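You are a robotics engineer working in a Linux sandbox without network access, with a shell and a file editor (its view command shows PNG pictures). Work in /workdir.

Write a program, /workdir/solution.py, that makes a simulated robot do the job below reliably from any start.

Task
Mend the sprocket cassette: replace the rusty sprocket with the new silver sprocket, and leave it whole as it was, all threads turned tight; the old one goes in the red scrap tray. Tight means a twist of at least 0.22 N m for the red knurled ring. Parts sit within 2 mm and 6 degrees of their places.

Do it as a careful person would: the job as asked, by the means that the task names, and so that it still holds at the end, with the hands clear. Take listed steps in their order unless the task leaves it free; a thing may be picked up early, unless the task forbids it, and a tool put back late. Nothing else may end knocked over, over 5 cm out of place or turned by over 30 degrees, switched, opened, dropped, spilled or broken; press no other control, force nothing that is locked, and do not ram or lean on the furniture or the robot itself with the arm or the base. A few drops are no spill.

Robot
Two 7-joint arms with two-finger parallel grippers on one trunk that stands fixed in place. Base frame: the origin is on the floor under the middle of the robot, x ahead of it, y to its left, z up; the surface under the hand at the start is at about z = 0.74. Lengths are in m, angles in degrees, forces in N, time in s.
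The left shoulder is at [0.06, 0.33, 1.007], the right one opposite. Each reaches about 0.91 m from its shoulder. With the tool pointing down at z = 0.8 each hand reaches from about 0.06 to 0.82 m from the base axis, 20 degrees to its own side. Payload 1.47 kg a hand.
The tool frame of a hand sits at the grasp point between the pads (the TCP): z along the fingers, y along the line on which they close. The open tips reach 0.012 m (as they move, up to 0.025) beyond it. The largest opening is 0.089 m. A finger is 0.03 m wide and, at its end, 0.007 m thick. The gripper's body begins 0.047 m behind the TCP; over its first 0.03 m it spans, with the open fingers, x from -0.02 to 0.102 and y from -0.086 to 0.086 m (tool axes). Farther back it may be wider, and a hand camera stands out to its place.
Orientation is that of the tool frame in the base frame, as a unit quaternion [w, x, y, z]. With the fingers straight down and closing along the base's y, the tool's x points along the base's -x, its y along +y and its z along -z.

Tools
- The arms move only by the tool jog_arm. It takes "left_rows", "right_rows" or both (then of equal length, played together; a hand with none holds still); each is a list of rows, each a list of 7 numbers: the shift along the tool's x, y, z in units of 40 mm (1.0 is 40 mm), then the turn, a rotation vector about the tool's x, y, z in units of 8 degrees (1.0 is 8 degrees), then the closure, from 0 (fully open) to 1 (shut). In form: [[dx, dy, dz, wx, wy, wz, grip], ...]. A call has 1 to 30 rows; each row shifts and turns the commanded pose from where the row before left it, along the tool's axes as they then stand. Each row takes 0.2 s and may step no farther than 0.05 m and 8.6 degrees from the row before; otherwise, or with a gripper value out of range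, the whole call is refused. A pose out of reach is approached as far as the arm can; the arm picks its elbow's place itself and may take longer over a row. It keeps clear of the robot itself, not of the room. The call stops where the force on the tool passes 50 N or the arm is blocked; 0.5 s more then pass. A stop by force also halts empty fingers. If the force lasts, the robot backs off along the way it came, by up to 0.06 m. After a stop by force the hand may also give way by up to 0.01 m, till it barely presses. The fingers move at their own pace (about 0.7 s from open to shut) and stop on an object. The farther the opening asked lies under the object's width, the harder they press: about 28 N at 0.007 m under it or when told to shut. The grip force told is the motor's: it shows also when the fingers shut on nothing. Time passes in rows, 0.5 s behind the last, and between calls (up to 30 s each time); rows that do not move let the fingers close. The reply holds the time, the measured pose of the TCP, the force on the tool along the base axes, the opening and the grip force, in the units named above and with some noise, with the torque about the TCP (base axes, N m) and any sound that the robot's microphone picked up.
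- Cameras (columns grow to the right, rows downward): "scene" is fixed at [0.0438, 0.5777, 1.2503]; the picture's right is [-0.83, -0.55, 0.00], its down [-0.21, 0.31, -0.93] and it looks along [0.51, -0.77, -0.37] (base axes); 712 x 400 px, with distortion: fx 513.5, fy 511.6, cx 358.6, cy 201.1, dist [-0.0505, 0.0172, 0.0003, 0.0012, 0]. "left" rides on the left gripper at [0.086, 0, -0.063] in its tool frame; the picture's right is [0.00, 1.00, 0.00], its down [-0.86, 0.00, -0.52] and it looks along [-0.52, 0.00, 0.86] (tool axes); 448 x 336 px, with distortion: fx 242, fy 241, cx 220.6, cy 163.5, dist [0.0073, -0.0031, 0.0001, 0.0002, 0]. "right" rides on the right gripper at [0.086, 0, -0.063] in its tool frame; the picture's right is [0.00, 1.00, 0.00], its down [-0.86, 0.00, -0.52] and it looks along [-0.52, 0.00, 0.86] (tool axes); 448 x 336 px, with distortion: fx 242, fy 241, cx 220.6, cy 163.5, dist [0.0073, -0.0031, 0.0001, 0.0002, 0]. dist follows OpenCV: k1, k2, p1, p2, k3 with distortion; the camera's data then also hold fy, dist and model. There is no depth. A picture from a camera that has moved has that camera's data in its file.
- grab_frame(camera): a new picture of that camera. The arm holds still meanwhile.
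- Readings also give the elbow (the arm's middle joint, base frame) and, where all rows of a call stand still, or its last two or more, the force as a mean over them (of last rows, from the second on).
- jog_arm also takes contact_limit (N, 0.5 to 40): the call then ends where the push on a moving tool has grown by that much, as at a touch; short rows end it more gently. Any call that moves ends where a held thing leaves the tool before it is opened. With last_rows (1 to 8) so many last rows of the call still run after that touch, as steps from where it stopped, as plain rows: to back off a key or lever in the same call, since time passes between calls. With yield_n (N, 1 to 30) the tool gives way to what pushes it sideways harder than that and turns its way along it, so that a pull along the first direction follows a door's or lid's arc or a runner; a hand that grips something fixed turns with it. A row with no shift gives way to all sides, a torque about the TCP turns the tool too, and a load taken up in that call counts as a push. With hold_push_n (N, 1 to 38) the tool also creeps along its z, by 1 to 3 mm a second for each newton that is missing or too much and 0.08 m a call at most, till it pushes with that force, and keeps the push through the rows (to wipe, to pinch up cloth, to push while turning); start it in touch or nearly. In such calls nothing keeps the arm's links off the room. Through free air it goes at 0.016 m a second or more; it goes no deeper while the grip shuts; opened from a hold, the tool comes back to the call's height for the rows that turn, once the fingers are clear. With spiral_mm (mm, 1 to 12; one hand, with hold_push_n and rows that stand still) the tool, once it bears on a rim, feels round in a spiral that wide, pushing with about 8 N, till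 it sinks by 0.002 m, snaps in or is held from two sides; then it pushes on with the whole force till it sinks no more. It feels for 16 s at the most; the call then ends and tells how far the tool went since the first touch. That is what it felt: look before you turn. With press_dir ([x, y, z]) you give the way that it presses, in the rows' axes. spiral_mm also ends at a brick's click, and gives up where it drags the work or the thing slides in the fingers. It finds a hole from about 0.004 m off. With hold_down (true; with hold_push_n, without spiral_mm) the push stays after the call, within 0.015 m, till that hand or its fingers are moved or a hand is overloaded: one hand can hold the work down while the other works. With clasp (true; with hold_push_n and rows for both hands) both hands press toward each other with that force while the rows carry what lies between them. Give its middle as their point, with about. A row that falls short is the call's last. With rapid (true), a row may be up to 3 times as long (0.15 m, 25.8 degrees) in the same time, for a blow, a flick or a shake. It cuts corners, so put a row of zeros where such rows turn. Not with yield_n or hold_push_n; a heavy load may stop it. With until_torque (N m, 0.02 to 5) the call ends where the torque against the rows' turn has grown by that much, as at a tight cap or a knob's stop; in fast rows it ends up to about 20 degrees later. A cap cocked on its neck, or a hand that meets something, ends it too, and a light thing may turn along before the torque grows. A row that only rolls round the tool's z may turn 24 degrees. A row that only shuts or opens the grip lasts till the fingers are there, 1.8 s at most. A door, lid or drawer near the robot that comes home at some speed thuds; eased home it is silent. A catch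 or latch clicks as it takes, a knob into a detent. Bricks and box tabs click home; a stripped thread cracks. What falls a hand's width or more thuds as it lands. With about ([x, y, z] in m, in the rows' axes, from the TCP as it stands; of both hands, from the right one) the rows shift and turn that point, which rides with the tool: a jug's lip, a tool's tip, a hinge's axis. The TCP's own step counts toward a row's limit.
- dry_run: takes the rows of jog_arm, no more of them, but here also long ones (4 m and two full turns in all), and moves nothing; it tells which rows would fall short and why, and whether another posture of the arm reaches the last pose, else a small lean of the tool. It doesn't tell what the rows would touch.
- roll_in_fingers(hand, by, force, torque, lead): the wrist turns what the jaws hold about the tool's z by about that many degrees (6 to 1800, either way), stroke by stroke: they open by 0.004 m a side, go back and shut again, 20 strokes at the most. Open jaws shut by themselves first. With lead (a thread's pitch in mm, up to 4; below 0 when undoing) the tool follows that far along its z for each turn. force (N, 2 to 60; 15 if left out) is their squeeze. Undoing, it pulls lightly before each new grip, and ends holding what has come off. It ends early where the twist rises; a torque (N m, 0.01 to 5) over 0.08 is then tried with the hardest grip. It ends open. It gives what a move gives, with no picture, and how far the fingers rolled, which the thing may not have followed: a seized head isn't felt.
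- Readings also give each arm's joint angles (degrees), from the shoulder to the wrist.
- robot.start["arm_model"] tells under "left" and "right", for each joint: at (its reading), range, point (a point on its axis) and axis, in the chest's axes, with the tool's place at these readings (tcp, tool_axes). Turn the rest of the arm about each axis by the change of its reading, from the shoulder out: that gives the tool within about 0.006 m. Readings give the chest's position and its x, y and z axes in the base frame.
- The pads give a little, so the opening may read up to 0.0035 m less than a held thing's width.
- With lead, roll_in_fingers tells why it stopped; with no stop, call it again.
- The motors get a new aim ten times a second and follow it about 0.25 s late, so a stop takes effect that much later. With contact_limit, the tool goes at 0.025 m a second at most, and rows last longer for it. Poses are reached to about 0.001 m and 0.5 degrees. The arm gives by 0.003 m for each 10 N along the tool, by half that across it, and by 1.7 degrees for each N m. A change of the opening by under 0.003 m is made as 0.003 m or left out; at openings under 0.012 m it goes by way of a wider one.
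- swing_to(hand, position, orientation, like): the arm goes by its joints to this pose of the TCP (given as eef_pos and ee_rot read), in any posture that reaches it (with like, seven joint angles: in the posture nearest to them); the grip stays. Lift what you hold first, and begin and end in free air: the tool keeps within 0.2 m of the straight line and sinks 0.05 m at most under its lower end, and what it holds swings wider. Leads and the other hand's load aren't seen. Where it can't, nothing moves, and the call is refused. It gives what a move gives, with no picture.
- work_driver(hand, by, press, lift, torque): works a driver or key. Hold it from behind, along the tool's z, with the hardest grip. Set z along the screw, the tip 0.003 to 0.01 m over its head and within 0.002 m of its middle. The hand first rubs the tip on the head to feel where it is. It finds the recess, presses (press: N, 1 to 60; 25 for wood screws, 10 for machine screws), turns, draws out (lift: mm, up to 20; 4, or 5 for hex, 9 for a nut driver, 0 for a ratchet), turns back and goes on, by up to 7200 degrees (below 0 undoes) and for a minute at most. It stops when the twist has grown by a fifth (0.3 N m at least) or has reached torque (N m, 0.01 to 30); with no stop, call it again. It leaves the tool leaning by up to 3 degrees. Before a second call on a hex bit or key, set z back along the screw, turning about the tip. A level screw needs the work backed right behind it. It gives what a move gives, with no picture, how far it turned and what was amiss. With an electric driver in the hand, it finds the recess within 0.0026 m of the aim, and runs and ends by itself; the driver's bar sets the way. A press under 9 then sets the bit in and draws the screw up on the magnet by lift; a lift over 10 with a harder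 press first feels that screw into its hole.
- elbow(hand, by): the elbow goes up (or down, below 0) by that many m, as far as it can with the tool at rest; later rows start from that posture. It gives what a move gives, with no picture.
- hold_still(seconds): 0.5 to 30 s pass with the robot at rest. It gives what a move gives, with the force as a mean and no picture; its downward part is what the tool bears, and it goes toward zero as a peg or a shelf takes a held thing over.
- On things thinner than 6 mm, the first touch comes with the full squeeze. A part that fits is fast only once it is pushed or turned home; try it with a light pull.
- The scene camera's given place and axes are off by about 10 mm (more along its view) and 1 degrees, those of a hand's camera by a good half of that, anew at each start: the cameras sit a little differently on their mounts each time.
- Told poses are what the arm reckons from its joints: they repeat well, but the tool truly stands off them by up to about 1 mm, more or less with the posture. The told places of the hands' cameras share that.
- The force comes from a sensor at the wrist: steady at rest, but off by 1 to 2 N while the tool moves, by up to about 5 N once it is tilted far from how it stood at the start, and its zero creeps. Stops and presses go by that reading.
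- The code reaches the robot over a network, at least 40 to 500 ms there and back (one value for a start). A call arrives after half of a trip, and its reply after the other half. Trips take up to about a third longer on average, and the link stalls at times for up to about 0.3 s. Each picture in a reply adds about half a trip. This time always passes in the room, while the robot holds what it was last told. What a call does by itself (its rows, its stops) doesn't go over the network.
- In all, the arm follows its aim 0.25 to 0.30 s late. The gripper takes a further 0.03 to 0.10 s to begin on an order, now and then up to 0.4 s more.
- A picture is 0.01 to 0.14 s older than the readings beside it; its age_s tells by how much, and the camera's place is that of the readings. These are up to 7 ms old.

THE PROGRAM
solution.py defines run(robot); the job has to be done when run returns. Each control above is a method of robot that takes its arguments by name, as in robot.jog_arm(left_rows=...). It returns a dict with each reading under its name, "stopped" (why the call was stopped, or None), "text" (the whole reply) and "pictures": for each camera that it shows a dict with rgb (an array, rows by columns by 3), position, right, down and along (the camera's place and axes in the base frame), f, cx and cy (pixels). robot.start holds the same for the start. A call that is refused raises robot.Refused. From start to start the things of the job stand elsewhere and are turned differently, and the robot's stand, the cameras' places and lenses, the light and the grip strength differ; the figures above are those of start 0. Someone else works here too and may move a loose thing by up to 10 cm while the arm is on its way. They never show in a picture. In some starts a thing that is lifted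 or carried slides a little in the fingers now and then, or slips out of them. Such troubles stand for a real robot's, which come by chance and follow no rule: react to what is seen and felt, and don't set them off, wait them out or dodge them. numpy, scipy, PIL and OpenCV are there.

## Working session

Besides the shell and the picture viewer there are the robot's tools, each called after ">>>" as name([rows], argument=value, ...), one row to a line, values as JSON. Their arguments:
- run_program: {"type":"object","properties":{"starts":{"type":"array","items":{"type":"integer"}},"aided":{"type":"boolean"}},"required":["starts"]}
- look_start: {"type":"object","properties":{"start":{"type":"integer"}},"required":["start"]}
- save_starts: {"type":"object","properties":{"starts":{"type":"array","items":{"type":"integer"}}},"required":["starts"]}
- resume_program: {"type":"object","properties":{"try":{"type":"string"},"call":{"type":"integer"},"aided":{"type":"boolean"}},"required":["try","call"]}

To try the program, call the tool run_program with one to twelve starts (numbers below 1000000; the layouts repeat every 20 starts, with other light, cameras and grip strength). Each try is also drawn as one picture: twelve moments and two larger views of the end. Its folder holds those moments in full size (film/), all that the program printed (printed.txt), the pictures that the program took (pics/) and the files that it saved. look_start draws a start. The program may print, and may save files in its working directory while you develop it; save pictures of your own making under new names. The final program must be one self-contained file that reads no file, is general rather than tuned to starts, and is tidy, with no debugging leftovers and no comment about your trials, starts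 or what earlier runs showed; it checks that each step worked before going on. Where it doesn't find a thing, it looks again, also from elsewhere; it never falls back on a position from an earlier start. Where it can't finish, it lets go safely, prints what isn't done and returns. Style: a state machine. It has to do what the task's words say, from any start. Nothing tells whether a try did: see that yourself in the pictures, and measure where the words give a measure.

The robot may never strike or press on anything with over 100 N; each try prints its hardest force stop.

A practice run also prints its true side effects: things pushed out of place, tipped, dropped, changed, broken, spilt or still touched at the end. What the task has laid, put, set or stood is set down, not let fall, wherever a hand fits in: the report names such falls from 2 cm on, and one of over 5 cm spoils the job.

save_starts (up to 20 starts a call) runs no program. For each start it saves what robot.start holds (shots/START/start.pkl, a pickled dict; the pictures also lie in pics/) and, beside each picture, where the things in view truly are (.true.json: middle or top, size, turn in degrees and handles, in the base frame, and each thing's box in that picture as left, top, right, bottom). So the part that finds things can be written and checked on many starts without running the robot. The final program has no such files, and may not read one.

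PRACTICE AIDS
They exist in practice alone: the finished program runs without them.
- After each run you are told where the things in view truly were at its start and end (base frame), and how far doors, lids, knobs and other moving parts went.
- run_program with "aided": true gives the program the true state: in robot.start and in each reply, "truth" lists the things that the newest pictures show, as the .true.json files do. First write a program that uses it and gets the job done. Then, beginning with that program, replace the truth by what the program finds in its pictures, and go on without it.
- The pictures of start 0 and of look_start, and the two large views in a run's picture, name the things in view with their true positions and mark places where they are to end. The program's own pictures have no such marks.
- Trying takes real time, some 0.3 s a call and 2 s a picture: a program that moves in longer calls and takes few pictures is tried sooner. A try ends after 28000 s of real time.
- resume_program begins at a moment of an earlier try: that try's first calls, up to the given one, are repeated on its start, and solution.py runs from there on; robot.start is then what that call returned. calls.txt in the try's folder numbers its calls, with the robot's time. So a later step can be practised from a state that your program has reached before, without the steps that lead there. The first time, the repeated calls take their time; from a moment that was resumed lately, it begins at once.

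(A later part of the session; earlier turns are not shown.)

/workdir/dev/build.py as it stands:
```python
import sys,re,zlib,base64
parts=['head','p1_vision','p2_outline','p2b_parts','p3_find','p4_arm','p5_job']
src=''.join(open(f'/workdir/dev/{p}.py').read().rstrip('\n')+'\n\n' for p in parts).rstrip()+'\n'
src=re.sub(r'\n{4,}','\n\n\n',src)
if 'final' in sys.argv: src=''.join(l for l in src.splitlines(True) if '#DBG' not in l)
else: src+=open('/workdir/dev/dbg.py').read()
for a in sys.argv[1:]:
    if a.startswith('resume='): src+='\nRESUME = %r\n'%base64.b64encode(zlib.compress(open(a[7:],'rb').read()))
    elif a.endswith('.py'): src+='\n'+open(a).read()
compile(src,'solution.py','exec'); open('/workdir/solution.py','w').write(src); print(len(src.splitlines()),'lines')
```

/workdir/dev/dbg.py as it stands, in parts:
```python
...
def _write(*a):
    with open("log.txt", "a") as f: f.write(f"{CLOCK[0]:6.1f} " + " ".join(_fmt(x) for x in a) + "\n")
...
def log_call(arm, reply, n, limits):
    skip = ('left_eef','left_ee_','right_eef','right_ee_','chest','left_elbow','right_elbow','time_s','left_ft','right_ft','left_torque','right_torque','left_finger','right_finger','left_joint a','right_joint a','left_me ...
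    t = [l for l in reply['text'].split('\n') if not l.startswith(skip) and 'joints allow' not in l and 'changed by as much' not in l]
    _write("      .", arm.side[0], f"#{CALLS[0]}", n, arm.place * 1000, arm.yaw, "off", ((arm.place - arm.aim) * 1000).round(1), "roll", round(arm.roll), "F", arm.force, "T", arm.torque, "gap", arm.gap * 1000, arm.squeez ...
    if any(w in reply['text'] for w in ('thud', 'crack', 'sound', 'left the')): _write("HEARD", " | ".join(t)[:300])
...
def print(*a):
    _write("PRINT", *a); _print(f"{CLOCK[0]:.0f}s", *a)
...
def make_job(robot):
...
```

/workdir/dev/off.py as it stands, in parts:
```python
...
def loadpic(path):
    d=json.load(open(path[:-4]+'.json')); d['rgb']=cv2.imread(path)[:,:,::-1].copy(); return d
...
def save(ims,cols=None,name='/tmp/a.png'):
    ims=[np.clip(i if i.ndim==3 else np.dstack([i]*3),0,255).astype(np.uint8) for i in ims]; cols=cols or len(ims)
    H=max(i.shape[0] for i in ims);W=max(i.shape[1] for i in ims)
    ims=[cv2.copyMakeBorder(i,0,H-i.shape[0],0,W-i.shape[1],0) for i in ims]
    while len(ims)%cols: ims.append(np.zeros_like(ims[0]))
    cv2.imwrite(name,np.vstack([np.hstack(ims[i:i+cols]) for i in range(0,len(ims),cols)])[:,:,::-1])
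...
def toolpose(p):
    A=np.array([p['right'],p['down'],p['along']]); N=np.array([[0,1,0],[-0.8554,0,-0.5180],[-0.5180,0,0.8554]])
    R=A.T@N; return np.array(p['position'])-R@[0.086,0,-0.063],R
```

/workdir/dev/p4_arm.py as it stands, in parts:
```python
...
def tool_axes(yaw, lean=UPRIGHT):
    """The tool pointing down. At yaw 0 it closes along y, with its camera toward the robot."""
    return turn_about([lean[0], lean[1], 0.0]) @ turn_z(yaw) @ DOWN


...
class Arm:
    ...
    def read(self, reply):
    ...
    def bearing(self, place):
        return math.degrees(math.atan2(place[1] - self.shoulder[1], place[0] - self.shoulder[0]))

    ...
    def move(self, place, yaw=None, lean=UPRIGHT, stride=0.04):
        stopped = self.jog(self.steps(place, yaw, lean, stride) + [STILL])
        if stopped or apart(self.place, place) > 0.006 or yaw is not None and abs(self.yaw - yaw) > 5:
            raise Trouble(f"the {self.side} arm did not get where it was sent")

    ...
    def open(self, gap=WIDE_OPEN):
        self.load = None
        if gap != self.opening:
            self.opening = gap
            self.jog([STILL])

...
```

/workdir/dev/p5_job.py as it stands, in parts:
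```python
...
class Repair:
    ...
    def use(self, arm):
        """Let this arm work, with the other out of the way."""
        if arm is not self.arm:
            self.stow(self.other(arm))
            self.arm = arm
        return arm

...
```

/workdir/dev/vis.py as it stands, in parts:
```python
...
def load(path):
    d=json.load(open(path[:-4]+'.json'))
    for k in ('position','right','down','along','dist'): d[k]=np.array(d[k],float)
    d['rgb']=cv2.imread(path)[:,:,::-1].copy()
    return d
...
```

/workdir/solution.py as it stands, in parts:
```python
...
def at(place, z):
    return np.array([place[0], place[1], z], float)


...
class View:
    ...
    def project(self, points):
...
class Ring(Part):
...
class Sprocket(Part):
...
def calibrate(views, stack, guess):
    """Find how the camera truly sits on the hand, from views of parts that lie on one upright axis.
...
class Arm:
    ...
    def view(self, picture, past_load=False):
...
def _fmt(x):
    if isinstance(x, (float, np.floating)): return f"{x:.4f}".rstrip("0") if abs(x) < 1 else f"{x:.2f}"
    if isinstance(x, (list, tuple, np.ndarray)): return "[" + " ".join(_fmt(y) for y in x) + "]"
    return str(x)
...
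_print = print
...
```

View /workdir/runs/014_start4/film.png

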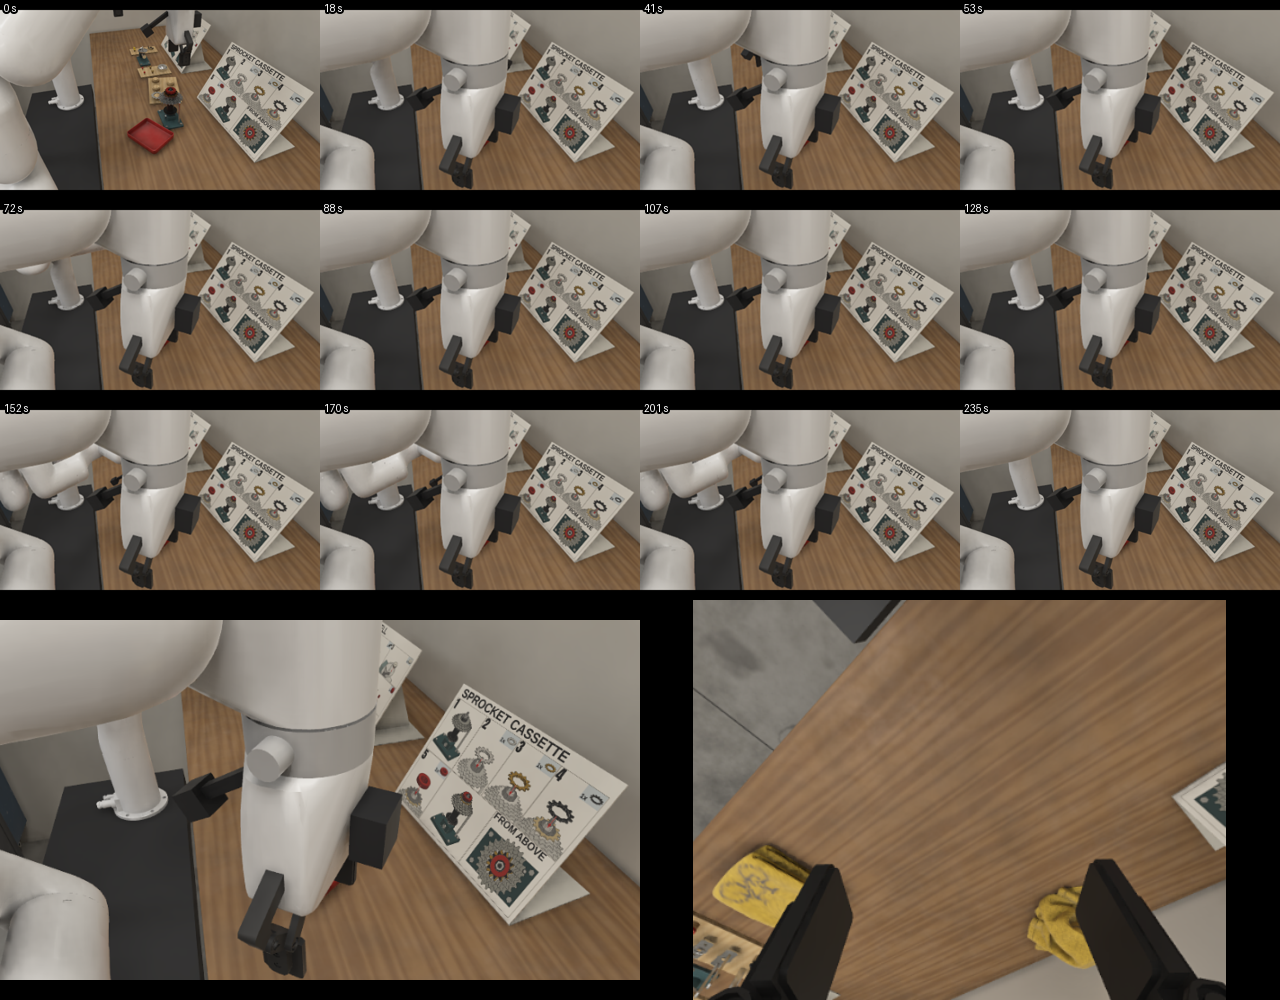

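```bash
cd /workdir; grep -h 'out of reach' runs/014_*/log.txt | sed 's/.*gap [0-9.]* [0-9.]* *//' | cut -c1-320 | sort | uniq -c | sort -rn | head -8; grep -c 'out of reach, appr' runs/014_*/log.txt; python3 - <<'E'
import pickle,numpy as np
s=pickle.load(open('/workdir/shots/2/start.pkl','rb'))
np.set_printoptions(suppress=True,precision=3)
for h in ('left','right'):
    m=s['arm_model'][h]; print(h, {k:v for k,v in m.items() if k!='joints'} if isinstance(m,dict) else '')
    for j in m['joints']: print('  ',j)
for n in range(20):
    s=pickle.load(open(f'/workdir/shots/{n}/start.pkl','rb'))
    if n%4==0: print(n,s['left_joint angles'],s['right_joint angles'],s['left_eef_pos'])
E
grep '  \. l ' runs/014_start2/log.txt | awk '{for(i=1;i<=NF;i++) if($i=="roll") print $1,$6,$7,$8,$9,"roll",$(i+1), "yaw-roll",$9-$(i+1)}' | awk 'NR%8==0' | head -20
```

```text
      7 left hand out of reach, approached as far as the arm can: row 1 (row 1: joint 1 at its end (1 is at the shoulder); short by 0.025 m and 5.0 degrees)
      6  461.0 PRINT the red ring lies out of reach
      2 left hand out of reach, approached as far as the arm can: row 4 (row 4: the arm would meet the robot's body; short by 0.012 m and 0.0 degrees)
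      2 left hand out of reach, approached as far as the arm can: row 4 (row 4: the arm would meet the robot's body; short by 0.009 m and 0.0 degrees)
      1 left hand out of reach, approached as far as the arm can: row 5 (row 5: joint 1 at its end (1 is at the shoulder); short by 0.017 m and 3.0 degrees)
      1 left hand out of reach, approached as far as the arm can: row 4 (row 4: the arm would meet the robot's body; short by 0.016 m and 0.0 degrees)
      1 left hand out of reach, approached as far as the arm can: row 4 (row 4: the arm would meet the robot's body; short by 0.015 m and 0.0 degrees)
      1 left hand out of reach, approached as far as the arm can: row 4 (row 4: the arm would meet the robot's body; short by 0.014 m and 0.0 degrees)
runs/014_start0/log.txt:0
runs/014_start1/log.txt:0
runs/014_start10/log.txt:0
runs/014_start16/log.txt:0
runs/014_start2/log.txt:8
runs/014_start3/log.txt:0
runs/014_start4/log.txt:10
runs/014_start5/log.txt:0
runs/014_start6/log.txt:0
runs/014_start7/log.txt:0
runs/014_start8/log.txt:0
runs/014_start9/log.txt:0
left {'at': [49.34, -32.88, -15.92, 121.21, -8.52, 90.57, -144.23], 'range': [[-175.0, 175.0], [-116.0, 118.0], [-175.0, 175.0], [-3.0, 181.0], [-175.0, 175.0], [-95.0, 178.0], [-175.0, 175.0]], 'point': [[0.06, 0.33, 0.0], [0.06, 0.33, 0.0], [-0.0436, 0.4507, 0.2461], [-0.0051, 0.4279, 0.2735], [0.2788, 0.2376, 0.354], [0.2788, 0.2376, 0.354], [0.3406, 0.193, 0.2571]], 'axis': [[0.0, 0.0, -1.0], [0.7586, 0.6516, 0.0], [0.3538, -0.4118, -0.8398], [0.5794, 0.8014, -0.1489], [-0.8113, 0.5845, -0.0114], [0.5845, 0.8114, -0.0008], [-0.0008, 0.0015, 1.0]], 'slides': [False, False, False, False, False, False, False], 'tcp': [0.3407, 0.1928, 0.1073], 'tool_axes': [[-1.0, 0.0, -0.0008], [0.0, 1.0, -0.0015], [0.0008, -0.0015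, -1.0]]}
15.1 [583.30 74.00 935.60] 292.17 roll 114 yaw-roll 178.17
32.2 [579.90 79.10 940.80] 291.92 roll 113 yaw-roll 178.92
59.0 [580.10 79.40 922.20] 35.38 roll -134 yaw-roll 169.38
72.8 [579.50 79.40 914.40] 54.10 roll -118 yaw-roll 172.1
86.8 [580.10 79.70 915.60] 306.77 roll 118 yaw-roll 188.77
100.9 [579.70 79.40 915.80] 53.75 roll -118 yaw-roll 171.75
117.7 [579.80 79.20 916.00] 53.23 roll -119 yaw-roll 172.23
130.3 [579.70 79.70 914.40] 54.51 roll -118 yaw-roll 172.51
145.7 [579.30 79.60 927.80] 307.54 roll 119 yaw-roll 188.54
164.7 [444.60 16.60 822.60] 29.18 roll -131 yaw-roll 160.18
177.4 [579.40 79.90 905.00] 60.00 roll -115 yaw-roll 175
195.5 [444.10 144.00 763.40] 315.69 roll 111 yaw-roll 204.69
212.0 [580.00 79.90 908.00] 90.00 roll -86 yaw-roll 176
225.1 [435.40 236.00 781.60] 40.86 roll -102 yaw-roll 142.86
241.0 [579.80 79.90 900.80] 30.38 roll -102 yaw-roll 132.38
252.3 [569.70 -47.40 940.90] 55.95 roll -58 yaw-roll 113.95
261.7 [351.50 136.20 866.50] -0.2292 roll -92 yaw-roll 91.7708Traceback (most recent call last):
  File "<stdin>", line 6, in <module>
KeyError: 'joints'
```

```bash
cd /workdir; python3 - <<'E'
s=open('dev/dbg.py').read()
s=s.replace('''"roll", round(arm.roll), "F"''','''"J", np.round(reply[arm.side + "_joint angles"]).astype(int), "F"''')
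open('dev/dbg.py','w').write(s)
E
grep '  \. l ' runs/014_start2/log.txt | awk '$1>160 && $1<237' | awk '{for(i=1;i<=NF;i++) if($i=="roll") print $1,$5,$6,$7,$8,$9,"roll",$(i+1), "yaw-roll",$9-$(i+1)}' | awk '{k=int($3)" "int($NF/4); if(k!=p)print; p=k}' | cut -c1-80 | tail -24
cat > /tmp/x2.py <<'E'

def run(robot):
    job = make_job(robot); r = job.robot; arm = job.arms[0]; job.use(arm)
    def J(tag, rep=None):
        if rep: arm.read(rep); arm.aim, arm.aim_axes = arm.place, arm.axes
        else: rep = r.hold_still(seconds=0.5)
        _write(tag, (arm.place * 1000).round().astype(int), round(arm.yaw), "bearing", round(arm.bearing(arm.place)), "J", np.round(rep["left_joint angles"]).astype(int), "elbow", (np.array(rep["left_elbow"]) * 1000).round().astype(int), rep["stopped"] or "")
    def go(x, y, z, yaw):
        try: arm.move(np.array([x, y, z]), yaw, stride=0.03)
        except Trouble as t: _write(t)
        J("go")
    J("start")
    go(.58, .08, .95, 180); go(.58, .08, .95, 90)
    go(.435, .236, .95, 41); go(.435, .236, .80, 41); go(.435, .236, .95, 41); go(.58, .08, .95, 30)
    J("elbow up", r.elbow(hand="left", by=0.2))
    go(.36, .173, .95, 41); go(.36, .173, .80, 41); go(.36, .173, .95, 41)
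    J("elbow up", r.elbow(hand="left", by=0.2))
    go(.58, .08, .95, 60); go(.58, .08, .95, 300)
    go(.36, .173, .95, 340); go(.36, .173, .80, 340)
    J("elbow up", r.elbow(hand="left", by=0.2))
    go(.36, .173, .80, 340); go(.36, .173, 1.05, 300)
    q = np.roll(Rotation.from_matrix(tool_axes(300)).as_quat(), 1).tolist()
    b = arm.bearing(arm.place)
    rep = r.swing_to(hand="left", position=[.36, .173, 1.05], orientation=q, like=[-b, -25, 0, 120, 0, 90, 300 - b - 180]); _write(rep["text"][-300:]); J("swing", rep)
    go(.36, .173, .80, 300); go(.36, .173, .95, 300); go(.58, .08, .95, 200); go(.36, .173, .95, 200); go(.36, .173, .8, 200); go(.36, .173, .95, 200); go(.58, .08, .95, 200)
E
python3 dev/build.py /tmp/x2.py
```

```text
161.6 13 [443.80 16.10 764.80] 29.32 roll -136 yaw-roll 165.32
164.7 7 [444.60 16.60 822.60] 29.18 roll -131 yaw-roll 160.18
166.3 4 [445.50 17.00 941.00] 29.18 roll -121 yaw-roll 150.18
169.0 6 [580.40 79.80 941.80] 60.00 roll -113 yaw-roll 173
187.8 30 [452.40 139.40 941.40] 299.74 roll 101 yaw-roll 198.74
189.0 3 [443.50 144.20 941.10] 315.69 roll 115 yaw-roll 200.69
192.4 6 [444.00 144.40 781.60] 315.69 roll 111 yaw-roll 204.69
198.6 7 [444.30 144.20 815.50] 315.69 roll 112 yaw-roll 203.69
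206.8 29 [580.30 79.60 941.10] 90.00 roll -85 yaw-roll 175
209.1 3 [580.70 79.70 911.20] 90.00 roll -86 yaw-roll 176
219.0 2 [579.40 80.50 941.60] 90.00 roll -84 yaw-roll 174
221.7 9 [435.00 236.20 940.80] 40.86 roll -102 yaw-roll 142.86
228.0 13 [435.40 235.80 763.00] 40.96 roll -97 yaw-roll 137.96
231.1 7 [434.60 236.10 815.30] 40.96 roll -107 yaw-roll 147.96
232.9 5 [434.40 236.60 941.20] 40.86 roll -103 yaw-roll 143.86
236.2 9 [579.60 80.30 942.40] 30.27 roll -104 yaw-roll 134.27
1450 lines
```

>>> run_program(starts=[2], aided=true)

```text
start 2: the program ran to its end; ended at 91 s after 51 calls; force stops 0; side effects: none; picture: runs/015_start2/film.png
truly, at the start (base frame, m): new silver sprocket middle [0.543, 0.233, 0.766], turned -99.0 degrees; gold sprocket middle [0.58, 0.08, 0.879], turned -90.0 degrees; black sprocket middle [0.58, 0.08, 0.884], turned -90.0 degrees; red knurled ring middle [0.58, 0.08, 0.888], turned -90.0 degrees; rusty sprocket middle [0.58, 0.08, 0.874], turned -90.0 degrees; scrap tray top [0.56, -0.144, 0.744], turned -99.0 degrees; red scrap tray middle [0.56, -0.144, 0.752], turned -99.0 degrees
truly, at the end (base frame, m): new silver sprocket middle [0.543, 0.233, 0.766], turned -99.0 degrees; gold sprocket middle [0.58, 0.08, 0.879], turned -90.0 degrees; black sprocket middle [0.58, 0.08, 0.884], turned -90.0 degrees; red knurled ring middle [0.58, 0.08, 0.888], turned -90.0 degrees; rusty sprocket middle [0.58, 0.08, 0.874], turned -90.0 degrees; scrap tray top [0.56, -0.144, 0.744], turned -99.0 degrees; sprocket board middle [0.593, 0.303, 0.754], turned -99.0 degrees; cassette leaflet middle [0.86, 0.045, 0.873], turned -98.0 degrees; red scrap tray middle [0.56, -0.144, 0.752], turned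 -99.0 degrees; brass striker ring middle [0.601, 0.468, 0.763], turned -90.0 degrees; red peg cap middle [0.555, 0.468, 0.763], turned -90.0 degrees
```

```bash
cd /workdir; grep -v '  \. [lr] ' runs/015_start2/log.txt | cut -c1-250
```

```text
   3.5 start [341 193 1114] 0 bearing -26 J [49 -33 -16 121 -8 91 -144] elbow [-5 428 1280] 
   9.8 go [580 80 949] 180 bearing -26 J [36 22 -12 92 5 67 23] elbow [193 248 1260] 
  13.9 go [580 80 949] 90 bearing -26 J [27 21 -2 92 0 67 -64] elbow [200 260 1261] 
  17.5 go [436 236 949] 41 bearing -14 J [19 -15 -5 135 -1 59 -124] elbow [39 342 1304] 
  20.6 go [435 236 799] 41 bearing -14 J [19 2 -5 146 1 32 -125] elbow [123 313 1297] 
  23.7 go [435 236 950] 41 bearing -14 J [19 -15 -5 135 -1 59 -124] elbow [38 342 1304] 
  27.2 go [580 80 950] 30 bearing -26 J [24 21 2 92 0 66 -124] elbow [201 265 1261] 
  28.2 elbow up [580 80 949] 30 bearing -26 J [24 21 2 92 0 66 -124] elbow [201 265 1261] 
  31.7 go [361 174 950] 41 bearing -27 J [27 -24 0 143 0 61 -112] elbow [-5 363 1296] 
  34.8 go [360 174 801] 41 bearing -27 J [27 -6 0 155 0 31 -112] elbow [80 320 1304] 
  37.9 go [361 174 951] 41 bearing -27 J [28 -24 0 143 0 61 -112] elbow [-5 364 1295] 
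  38.9 elbow up [361 174 951] 41 bearing -27 J [28 -24 0 143 0 61 -112] elbow [-5 364 1295] 
  42.5 go [580 81 950] 60 bearing -26 J [26 21 0 92 0 67 -94] elbow [201 263 1261] 
  51.1 go [580 80 950] 300 bearing -26 J [52 24 -32 92 14 68 137] elbow [182 220 1255] 
  54.8 go [359 173 950] 340 bearing -28 J [-3 -28 28 143 14 63 176] elbow [-37 300 1287] 
  58.0 go [360 172 800] 340 bearing -28 J [-29 -10 59 155 17 32 176] elbow [58 277 1300] 
  58.9 elbow up [360 172 800] 340 bearing -28 J [-29 -10 59 155 17 32 176] elbow [58 277 1300] 
  61.0 go [360 174 800] 340 bearing -27 J [-29 -10 59 155 17 32 175] elbow [58 278 1300] 
  64.8 go [360 174 1050] 300 bearing -28 J [-12 -33 30 129 16 81 131] elbow [-54 278 1277] 
  66.2  -0.1]
right_torque: [-0.01, 0.04, -0.01]
right_finger_gap: 0.0887
right_finger_force: 0.0
right_joint angles: [30.9, -50.5, -24.6, 126.3, -19.4, 100.9, -129.2]
right_elbow: [-0.0969, -0.4489, 1.2302]
chest position: [-0.0, 0.0, 1.0069]
chest axes: [[1.0, 0.0, 0.0], [0.0, 1.0, 0.0], [0.0, 0.0, 1.0]]
  66.2 swing [360 174 1050] 300 bearing -28 J [19 -28 7 129 3 78 144] elbow [-27 354 1291] 
  69.9 go [359 173 801] 300 bearing -28 J [16 -6 12 156 2 30 146] elbow [76 314 1304] 
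  73.0 go [360 173 950] 300 bearing -28 J [18 -25 8 144 4 61 144] elbow [-15 347 1295] 
  77.7 go [580 80 950] 200 bearing -26 J [19 22 8 92 -3 67 48] elbow [205 272 1260] 
  81.2 go [359 173 950] 200 bearing -28 J [21 -25 6 144 3 61 45] elbow [-13 351 1295] 
  84.3 go [359 173 800] 200 bearing -28 J [20 -6 8 156 2 30 47] elbow [78 316 1304] 
  87.4 go [360 172 951] 200 bearing -28 J [20 -25 7 144 4 61 45] elbow [-14 349 1295] 
  90.9 go [580 80 950] 200 bearing -26 J [19 22 8 92 -3 67 48] elbow [205 272 1260] 
```

```bash
cd /workdir; python3 dev/build.py >/dev/null; cat > dev/t7.py <<'E'
exec(open('/workdir/solution.py').read()); exec(open('/workdir/dev/off.py').read())
import re
def log(*a): _print(*[_fmt(x) for x in a])
def views_of(run):
    fs=[f for f in sorted(glob.glob(f'runs/{run}/pics/*.png')) if '000_' not in f][1:7]; out=[]
    side='left' if 'left' in fs[0] else 'right'
    for f in fs:
        p=loadpic(f); a=Arm.__new__(Arm); a.place,a.axes=toolpose(p); a.gap=0.0889; a.mount=np.zeros(6); a.calibrated=False; a.load=None
        out.append(a.view(p))
    return out
ring=Ring(); big=Sprocket("largest sprocket", "grey", 24, 0.0502, -0.0373)
E
cat > /tmp/t.py <<'E'
exec(open('dev/t7.py').read())
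ims=[]
for run,true in (('014_start10',(.63,-.02)),('014_start4',(.48,.08)),('014_start7',(.58,-.02))):
    vs=views_of(run); guess=np.array(true)+[.003,.002]
    try: m,ax,yaws=calibrate(vs,[(ring,.8946),(big,.8573)],guess); log(run,(ax-true)*1000,yaws)
    except Trouble as t: log(t)
    for v in vs:
        im=v.rgb.copy().astype(np.uint8)
        for o,z in ((ring.outline,.8946),(big.outline,.8573)):
            for p in v.project(o.rim+at(true,z)): im[int(p[1])%336,int(p[0])%448]=(0,255,0)
        c=v.project(at(true,.87)).astype(int); x0,y0=np.clip(c[0]-120,0,208),np.clip(c[1]-110,0,116)
        ims.append(im[y0:y0+220,x0:x0+240])
save(ims,6)
E
python3 /tmp/t.py
```

```text
   calibrated [0.4294 0.1969 -0.2413 0.1346 -8.56 12.70 -2.66 -2.01 7.33 -0.7383] [[0.1634 0.1417 0.2 0.26 0.2154 0.1342] [0.2325 0.1927 0.1505 0.1718 0.1833 0.2162]]
the pictures of the red ring do not agree
   calibrated [0.0496 -1.42 0.9387 -2.51 -1.03 10.13 -2.49 -1.17 -1.01 1.71] [[0.4125 0.3474 0.6179 0.5814 0.2619 0.6191] [0.4937 0.3877 0.5176 0.5798 0.2586 0.4817]]
014_start4 [0.507 0.8253] [-1.01 0.6889]
   calibrated [-0.248 0.4495 0.1086 -0.0615 3.47 3.84 -1.75 -2.78 2.25 0.2125] [[0.6544 0.6075 0.575 0.6176 0.7273 0.659] [0.6046 0.6328 0.5287 0.5653 0.5727 0.5594]]
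014_start7 [1.25 -0.7845] [2.25 -0.2622]
```

View /tmp/a.png

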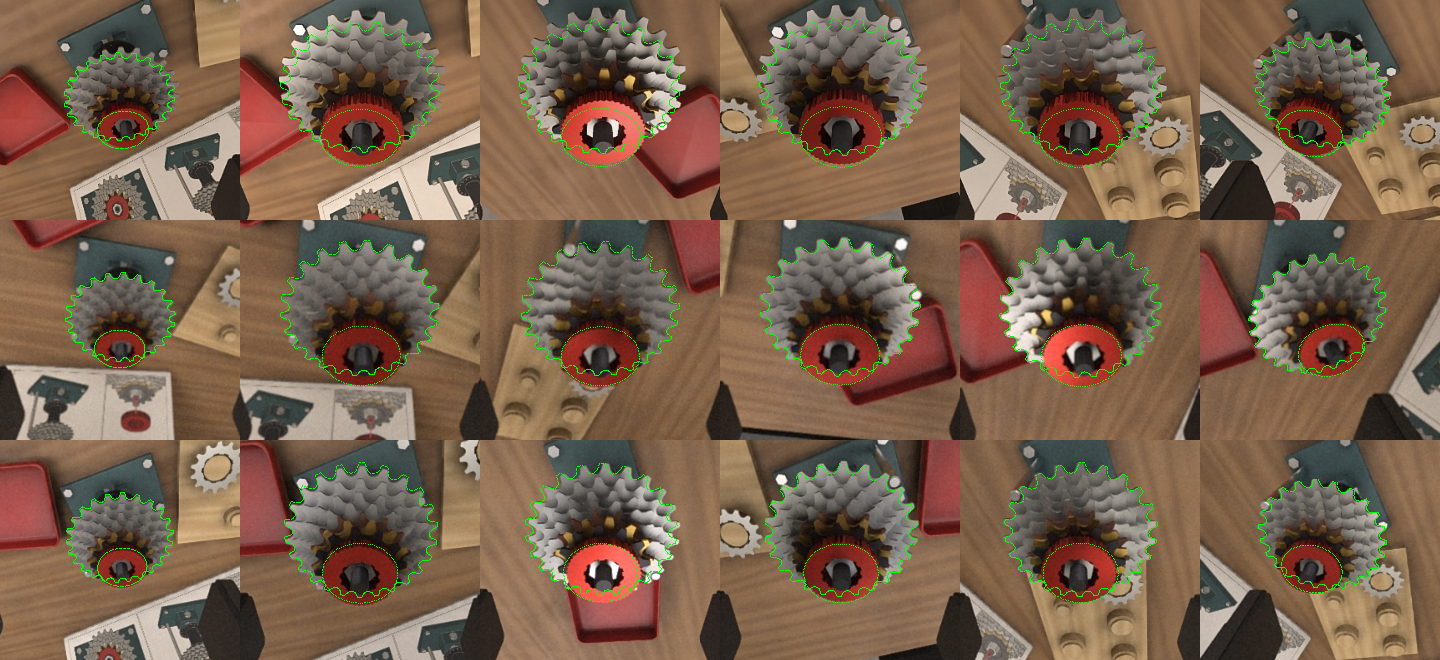

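```bash
cd /workdir && wc -l dev/*.py && cat dev/head.py dev/p1_vision.py dev/p2_outline.py
```

```text
   86 dev/base.py
   10 dev/build.py
   28 dev/c1.py
   78 dev/dbg.py
   22 dev/e1.py
   19 dev/e2.py
   24 dev/e3.py
   16 dev/e4.py
   17 dev/e5.py
   11 dev/e6.py
   16 dev/e7.py
   17 dev/e8.py
   47 dev/head.py
   16 dev/mont.py
   24 dev/off.py
  125 dev/p1_vision.py
  134 dev/p2_outline.py
  172 dev/p2b_parts.py
   34 dev/p3_find.py
  219 dev/p4_arm.py
  613 dev/p5_job.py
   23 dev/t1.py
   32 dev/t2.py
   22 dev/t3.py
   28 dev/t4.py
   32 dev/t5.py
   20 dev/t6.py
   11 dev/t7.py
   20 dev/vis.py
 1916 total
"""Mend a sprocket cassette: swap the rusty sprocket for the silver one and screw the ring tight.

One arm works at the hub. It lays the ring and the two small sprockets on bare table, scraps the
rusty one and builds the stack up again. The other arm helps where something lies out of reach.
Lengths are in m and angles in degrees unless said otherwise.
"""
import math
from collections import Counter

import cv2
import numpy as np
from scipy.optimize import least_squares
from scipy.spatial.transform import Rotation

# The robot
TABLE_Z = 0.74
WIDE_OPEN = 0.0889
WRIST_REACH = 0.645
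WRIST_ROLL = 135.0          # how far the last joint is used to either side

# The cassette. Heights count from the top of the tight ring.
TABLE = -0.1546
PEG_TOP = TABLE + 0.029     # top of a sprocket that lies on a peg of the board
BOARD = TABLE + 0.012
HUB_RIM = -0.008
RING_FREE = 0.0064          # top of the ring where it rests on the start of its thread
OVER_AXLE = 0.046           # TCP height at which a held part passes over the axle
PITCH = 0.00106
SPLINES = 9
FLATS = 18                  # a sprocket's rim holds best at so many turns of the hand
TIGHT = 0.22                # N m

# Half a tooth, from its middle: share of the pitch, depth under the tip.
NEW_TOOTH = ((0, 0), (0.115, 0), (0.145, 0.0007), (0.235, 0.0035), (0.315, 0.00465), (0.4, 0.0052), (0.5, 0.0055))
WORN_TOOTH = ((0, 0), (0.05, 0), (0.11, 0.0013), (0.19, 0.0033), (0.29, 0.0046), (0.4, 0.0052), (0.5, 0.0055))

TRAY_SIZE = (0.148, 0.118)
TRAY_FLOOR, TRAY_RIM = 0.004, 0.025


class Trouble(Exception):
    """A step did not work."""


class Lost(Trouble):
    """A held part has left the fingers."""

# ---------------------------------------------------------------- pictures

def turn_z(degrees):
    c, s = math.cos(math.radians(degrees)), math.sin(math.radians(degrees))
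    return np.array([[c, -s, 0.0], [s, c, 0.0], [0.0, 0.0, 1.0]])


def turn_about(vector):
    """Rotation matrix of a rotation vector in degrees."""
    return cv2.Rodrigues(np.radians(np.asarray(vector, float)))[0]


def wrap(angle, period=360.0):
    return (angle + period / 2) % period - period / 2


def at(place, z):
    return np.array([place[0], place[1], z], float)


def apart(a, b):
    return math.hypot(a[0] - b[0], a[1] - b[1])


class View:
    """A picture with its camera. `mount` (turn in degrees, shift in mm) corrects the told camera."""

    def __init__(self, picture, mount):
        self.rgb = np.asarray(picture["rgb"], np.float32)
        self.smooth = cv2.GaussianBlur(self.rgb, (0, 0), 0.7)
        self.told_eye = np.asarray(picture["position"], float)
        self.told_axes = np.array([picture[k] for k in ("right", "down", "along")], float)
        self.focal = np.array([picture["f"], picture.get("fy", picture["f"])], float)
        self.middle = np.array([picture["cx"], picture["cy"]], float)
        self.dist = np.asarray(picture.get("dist", np.zeros(5)), float)
        self.clear = np.ones(self.rgb.shape[:2], np.uint8)
        self.set_mount(mount)

    def set_mount(self, mount):
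        self.axes = turn_about(mount[:3]) @ self.told_axes
        self.eye = self.told_eye + self.told_axes.T @ np.asarray(mount[3:]) / 1000

    def project(self, points):
        q = (np.asarray(points, float) - self.eye) @ self.axes.T
        depth = np.maximum(q[..., 2], 1e-3)
        x, y = np.clip(q[..., 0] / depth, -2, 2), np.clip(q[..., 1] / depth, -2, 2)
        k1, k2, p1, p2, k3 = self.dist
        r2 = x * x + y * y
        gain = 1 + r2 * (k1 + r2 * (k2 + r2 * k3))
        u = x * gain + 2 * p1 * x * y + p2 * (r2 + 2 * x * x)
        v = y * gain + p1 * (r2 + 2 * y * y) + 2 * p2 * x * y
        return np.stack([u, v], -1) * self.focal + self.middle

    def hide(self, corners, grow=0):
        """Mark the outline of a convex body as not to be looked at."""
        hull = cv2.convexHull(np.round(self.project(corners)).astype(np.int32))
        cv2.fillConvexPoly(self.clear, hull, 0)
        if grow:
            cv2.polylines(self.clear, [hull], True, 0, 2 * grow)

    def sample(self, pixels):
        """Colours at a 2-d array of pixels, and which of them are in sight."""
        pixels = pixels.astype(np.float32)
        colours = cv2.remap(self.smooth, pixels[..., 0], pixels[..., 1], cv2.INTER_CUBIC,
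                            borderMode=cv2.BORDER_REPLICATE)
        seen = cv2.remap(self.clear, pixels[..., 0], pixels[..., 1], cv2.INTER_NEAREST)
        return colours, seen > 0

    def plan(self, grid, z):
        """The picture laid out on the level plane at height z."""
        return self.sample(self.project(grid.points(z)))


class Grid:
    """A square raster on a level plane: rows run along x, columns along y."""

    def __init__(self, middle, half, cell):
        steps = np.arange(-round(half / cell), round(half / cell) + 1) * cell
        self.cell = cell
        self.x, self.y = np.meshgrid(middle[0] + steps, middle[1] + steps, indexing="ij")

    def points(self, z):
        return np.stack([self.x, self.y, np.full_like(self.x, z)], -1)

    def place(self, index):
        return np.array([self.x[index], self.y[index]])

    def distance(self, place):
        return np.hypot(self.x - place[0], self.y - place[1])

    def polar(self, radius):
        """Radius and angle of the cells of a filter kernel."""
        steps = np.arange(-math.ceil(radius / self.cell), math.ceil(radius / self.cell) + 1) * self.cell
        x, y = np.meshgrid(steps, steps, indexing="ij")
        return np.hypot(x, y), np.arctan2(y, x)

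    def mean(self, image, inner, outer):
        """Mean of the image over an annulus round each cell."""
        r, _ = self.polar(outer)
        kernel = ((r >= inner) & (r <= outer)).astype(np.float32)
        return correlate(image, kernel / kernel.sum())


def correlate(image, kernel):
    return cv2.filter2D(np.asarray(image, np.float32), -1, kernel.astype(np.float32),
                        borderType=cv2.BORDER_CONSTANT)


def peak(score):
    return np.unravel_index(np.argmax(score), score.shape)


def ramp(value, low, high):
    return np.clip((value - low) / (high - low), 0, 1)


def tones(rgb, gain):
    """Brightness and two hues. With a high `gain` on the hues, shadows count for little."""
    r, g, b = np.moveaxis(np.log(np.maximum(rgb, 0) + 15), -1, 0)
    return np.stack([63 * (r + g + b - 14), 78 * gain * (r - b), 45 * gain * (r - 2 * g + b)], -1)


def redness(rgb):
    r, g, b = np.moveaxis(rgb, -1, 0)
    return ramp((r - 2 * g + b) / (r + g + b + 20), 0.08, 0.22) * ramp((r - b) / (r + b + 20), 0.1, 0.2)

# ---------------------------------------------------------------- outlines of the parts

def circle(radius, z=0.0, count=72):
    angle = np.arange(count) * 2 * math.pi / count
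    return np.stack([radius * np.cos(angle), radius * np.sin(angle), np.full(count, z)], -1)


class Outline:
    """Rim of a part's top face in the part's own frame, and points on that face.

    With `wall`, the foot of a side wall that high is the silhouette on the camera's side.
    """

    def __init__(self, rim, face, wall=None):
        along = np.roll(rim, -1, 0) - np.roll(rim, 1, 0)
        self.along = along / np.linalg.norm(along, axis=1, keepdims=True)
        self.outward = np.cross(self.along, [0.0, 0.0, 1.0])
        self.rim, self.face, self.wall = rim, face, wall


def toothed(teeth, radius, tooth):
    """Outline of a sprocket whose x axis runs through a gap between two teeth."""
    share, depth = np.array(tooth).T
    angle = np.linspace(0, 2 * math.pi, 200 * teeth + 1)
    r = radius - np.interp(np.abs(angle * teeth / (2 * math.pi) % 1 - 0.5), share, depth)
    x, y = r * np.cos(angle), r * np.sin(angle)
    length = np.r_[0, np.cumsum(np.hypot(np.diff(x), np.diff(y)))]
    marks = np.arange(24 * teeth) * length[-1] / (24 * teeth)
    rim = np.stack([np.interp(marks, length, x), np.interp(marks, length, y), np.zeros(len(marks))], -1)
    return Outline(rim, circle(radius - depth[-1] - 0.0012))


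class Edges:
    """The picture's edges that lie within `reach` pixels of an outline placed in the room."""

    def __init__(self, view, outline, place, axes, reach):
        face, seen = view.sample(view.project(outline.face @ axes.T + place)[None])
        self.colour = np.median(face[seen] if seen.any() else face[0], axis=0)
        sight = (view.eye - place) @ axes - outline.rim
        facing = np.sum(sight * outline.outward, 1) / np.abs(sight[:, 2])
        points, usable = outline.rim.copy(), facing < 0.1
        if outline.wall:
            points[~usable, 2] -= outline.wall
            usable[:] = True
        pixels = view.project(points @ axes.T + place)
        ahead = view.project((points + 1e-4 * outline.along) @ axes.T + place) - pixels
        normal = ahead[:, ::-1] * [-1, 1] / np.linalg.norm(ahead, axis=1, keepdims=True)

        steps = np.arange(-reach - 1.5, reach + 1.75, 0.5)
        profile, seen = view.sample(pixels[:, None] + steps[:, None] * normal[:, None])
        usable &= seen.all(1)
        slope = np.linalg.norm(profile[:, 4:-2] - profile[:, 2:-4], axis=2)
        fitting = likeness(profile[:, :-6], self.colour)
        best = np.argmax(slope * fitting * np.exp(-0.5 * (steps[3:-3] / reach) ** 2), axis=1)
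        row = np.arange(len(best))
        for _ in range(2):
            best = np.clip(best, 1, slope.shape[1] - 2)
            best += np.argmax([slope[row, best + k] for k in (-1, 0, 1)], axis=0) - 1
        found = usable & (best > 0) & (best < slope.shape[1] - 1)
        best = np.clip(best, 1, slope.shape[1] - 2)
        before, top, after = (slope[row, best + k] for k in (-1, 0, 1))
        offset = steps[best + 3] + 0.25 * np.clip((after - before) / np.maximum(2 * top - before - after, 1e-3), -1, 1)
        weight = ramp(top, 2.0, 10.0) * ramp(fitting[row, best], 0.05, 0.5)
        found &= weight > 0

        self.view, self.expected = view, int(usable.sum())
        self.points, self.normal, self.weight = points[found], normal[found], weight[found]
        self.pixels = (pixels + offset[:, None] * normal)[found]

    def misses(self, place, axes):
        return np.sum((self.view.project(self.points @ axes.T + place) - self.pixels) * self.normal, 1)

    def cost(self, place, axes):
        """Residuals that grow only slowly for stray edges."""
        miss = self.misses(place, axes)
        return 1.5 * np.sign(miss) * np.sqrt(self.weight * np.log1p((miss / 0.4) ** 2))

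    def agreement(self, place, axes):
        """Share of the outline in sight that an edge bears out."""
        return float(np.sum(self.weight * (np.abs(self.misses(place, axes)) < 0.6))) / max(self.expected, 40)


def likeness(rgb, colour):
    """1 where the hue is that of `colour` and the brightness not far from it."""
    total, wanted = rgb.sum(-1) + 60, colour.sum() + 60
    tint = (colour + 20) / wanted
    hue = np.linalg.norm((rgb + 20) / total[..., None] - tint, axis=-1)
    hue /= 0.035 + 0.2 * np.linalg.norm(tint - 1 / 3)
    return np.exp(-0.5 * (hue ** 2 + (np.log(np.maximum(total, 1) / wanted) / 0.35) ** 2))


class Sighting:
    """Where a part is: the middle of its top face, its axes, and how well the picture agrees."""

    def __init__(self, place, axes, quality=0.0):
        self.place, self.axes, self.quality = np.asarray(place, float), axes, quality

    def carried(self, place, axes):
        """This pose, given in a frame that stands at `place` with `axes`, in the room."""
        return Sighting(place + axes @ self.place, axes @ self.axes, self.quality)

    def within(self, place, axes):
        """The reverse of `carried`."""
        return Sighting(axes.T @ (self.place - place), axes.T @ self.axes, self.quality)

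    def at_height(self, z, eye):
        """The same, shifted along the line of sight from `eye`: that is where a picture tells least."""
        sight = self.place - eye
        return Sighting(eye + sight * (z - eye[2]) / sight[2], self.axes, self.quality)

    @property
    def yaw(self):
        return math.degrees(math.atan2(self.axes[1, 0] - self.axes[0, 1], self.axes[0, 0] + self.axes[1, 1]))

    @property
    def tilt(self):
        return math.degrees(math.acos(min(1.0, self.axes[2, 2])))


def fit_outline(views, outline, guess, z_spread, tilt_spread):
    """Lay the outline on the pictures' edges. The spreads (mm, degrees) say how sure the guess is."""
    spread = np.array([20, 20, z_spread, tilt_spread, tilt_spread, 20])

    def pose(x):
        return guess.place + x[:3] / 1000, turn_about(x[3:]) @ guess.axes

    x = np.zeros(6)
    for reach in (3.5, 2.5, 2.0, 1.5):
        edges = [Edges(view, outline, *pose(x), reach) for view in views]
        x = least_squares(lambda y: np.concatenate([e.cost(*pose(y)) for e in edges] + [y / spread]),
                          x, method="lm", max_nfev=80).x
    return Sighting(*pose(x), np.mean([e.agreement(*pose(x)) for e in edges]))
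```

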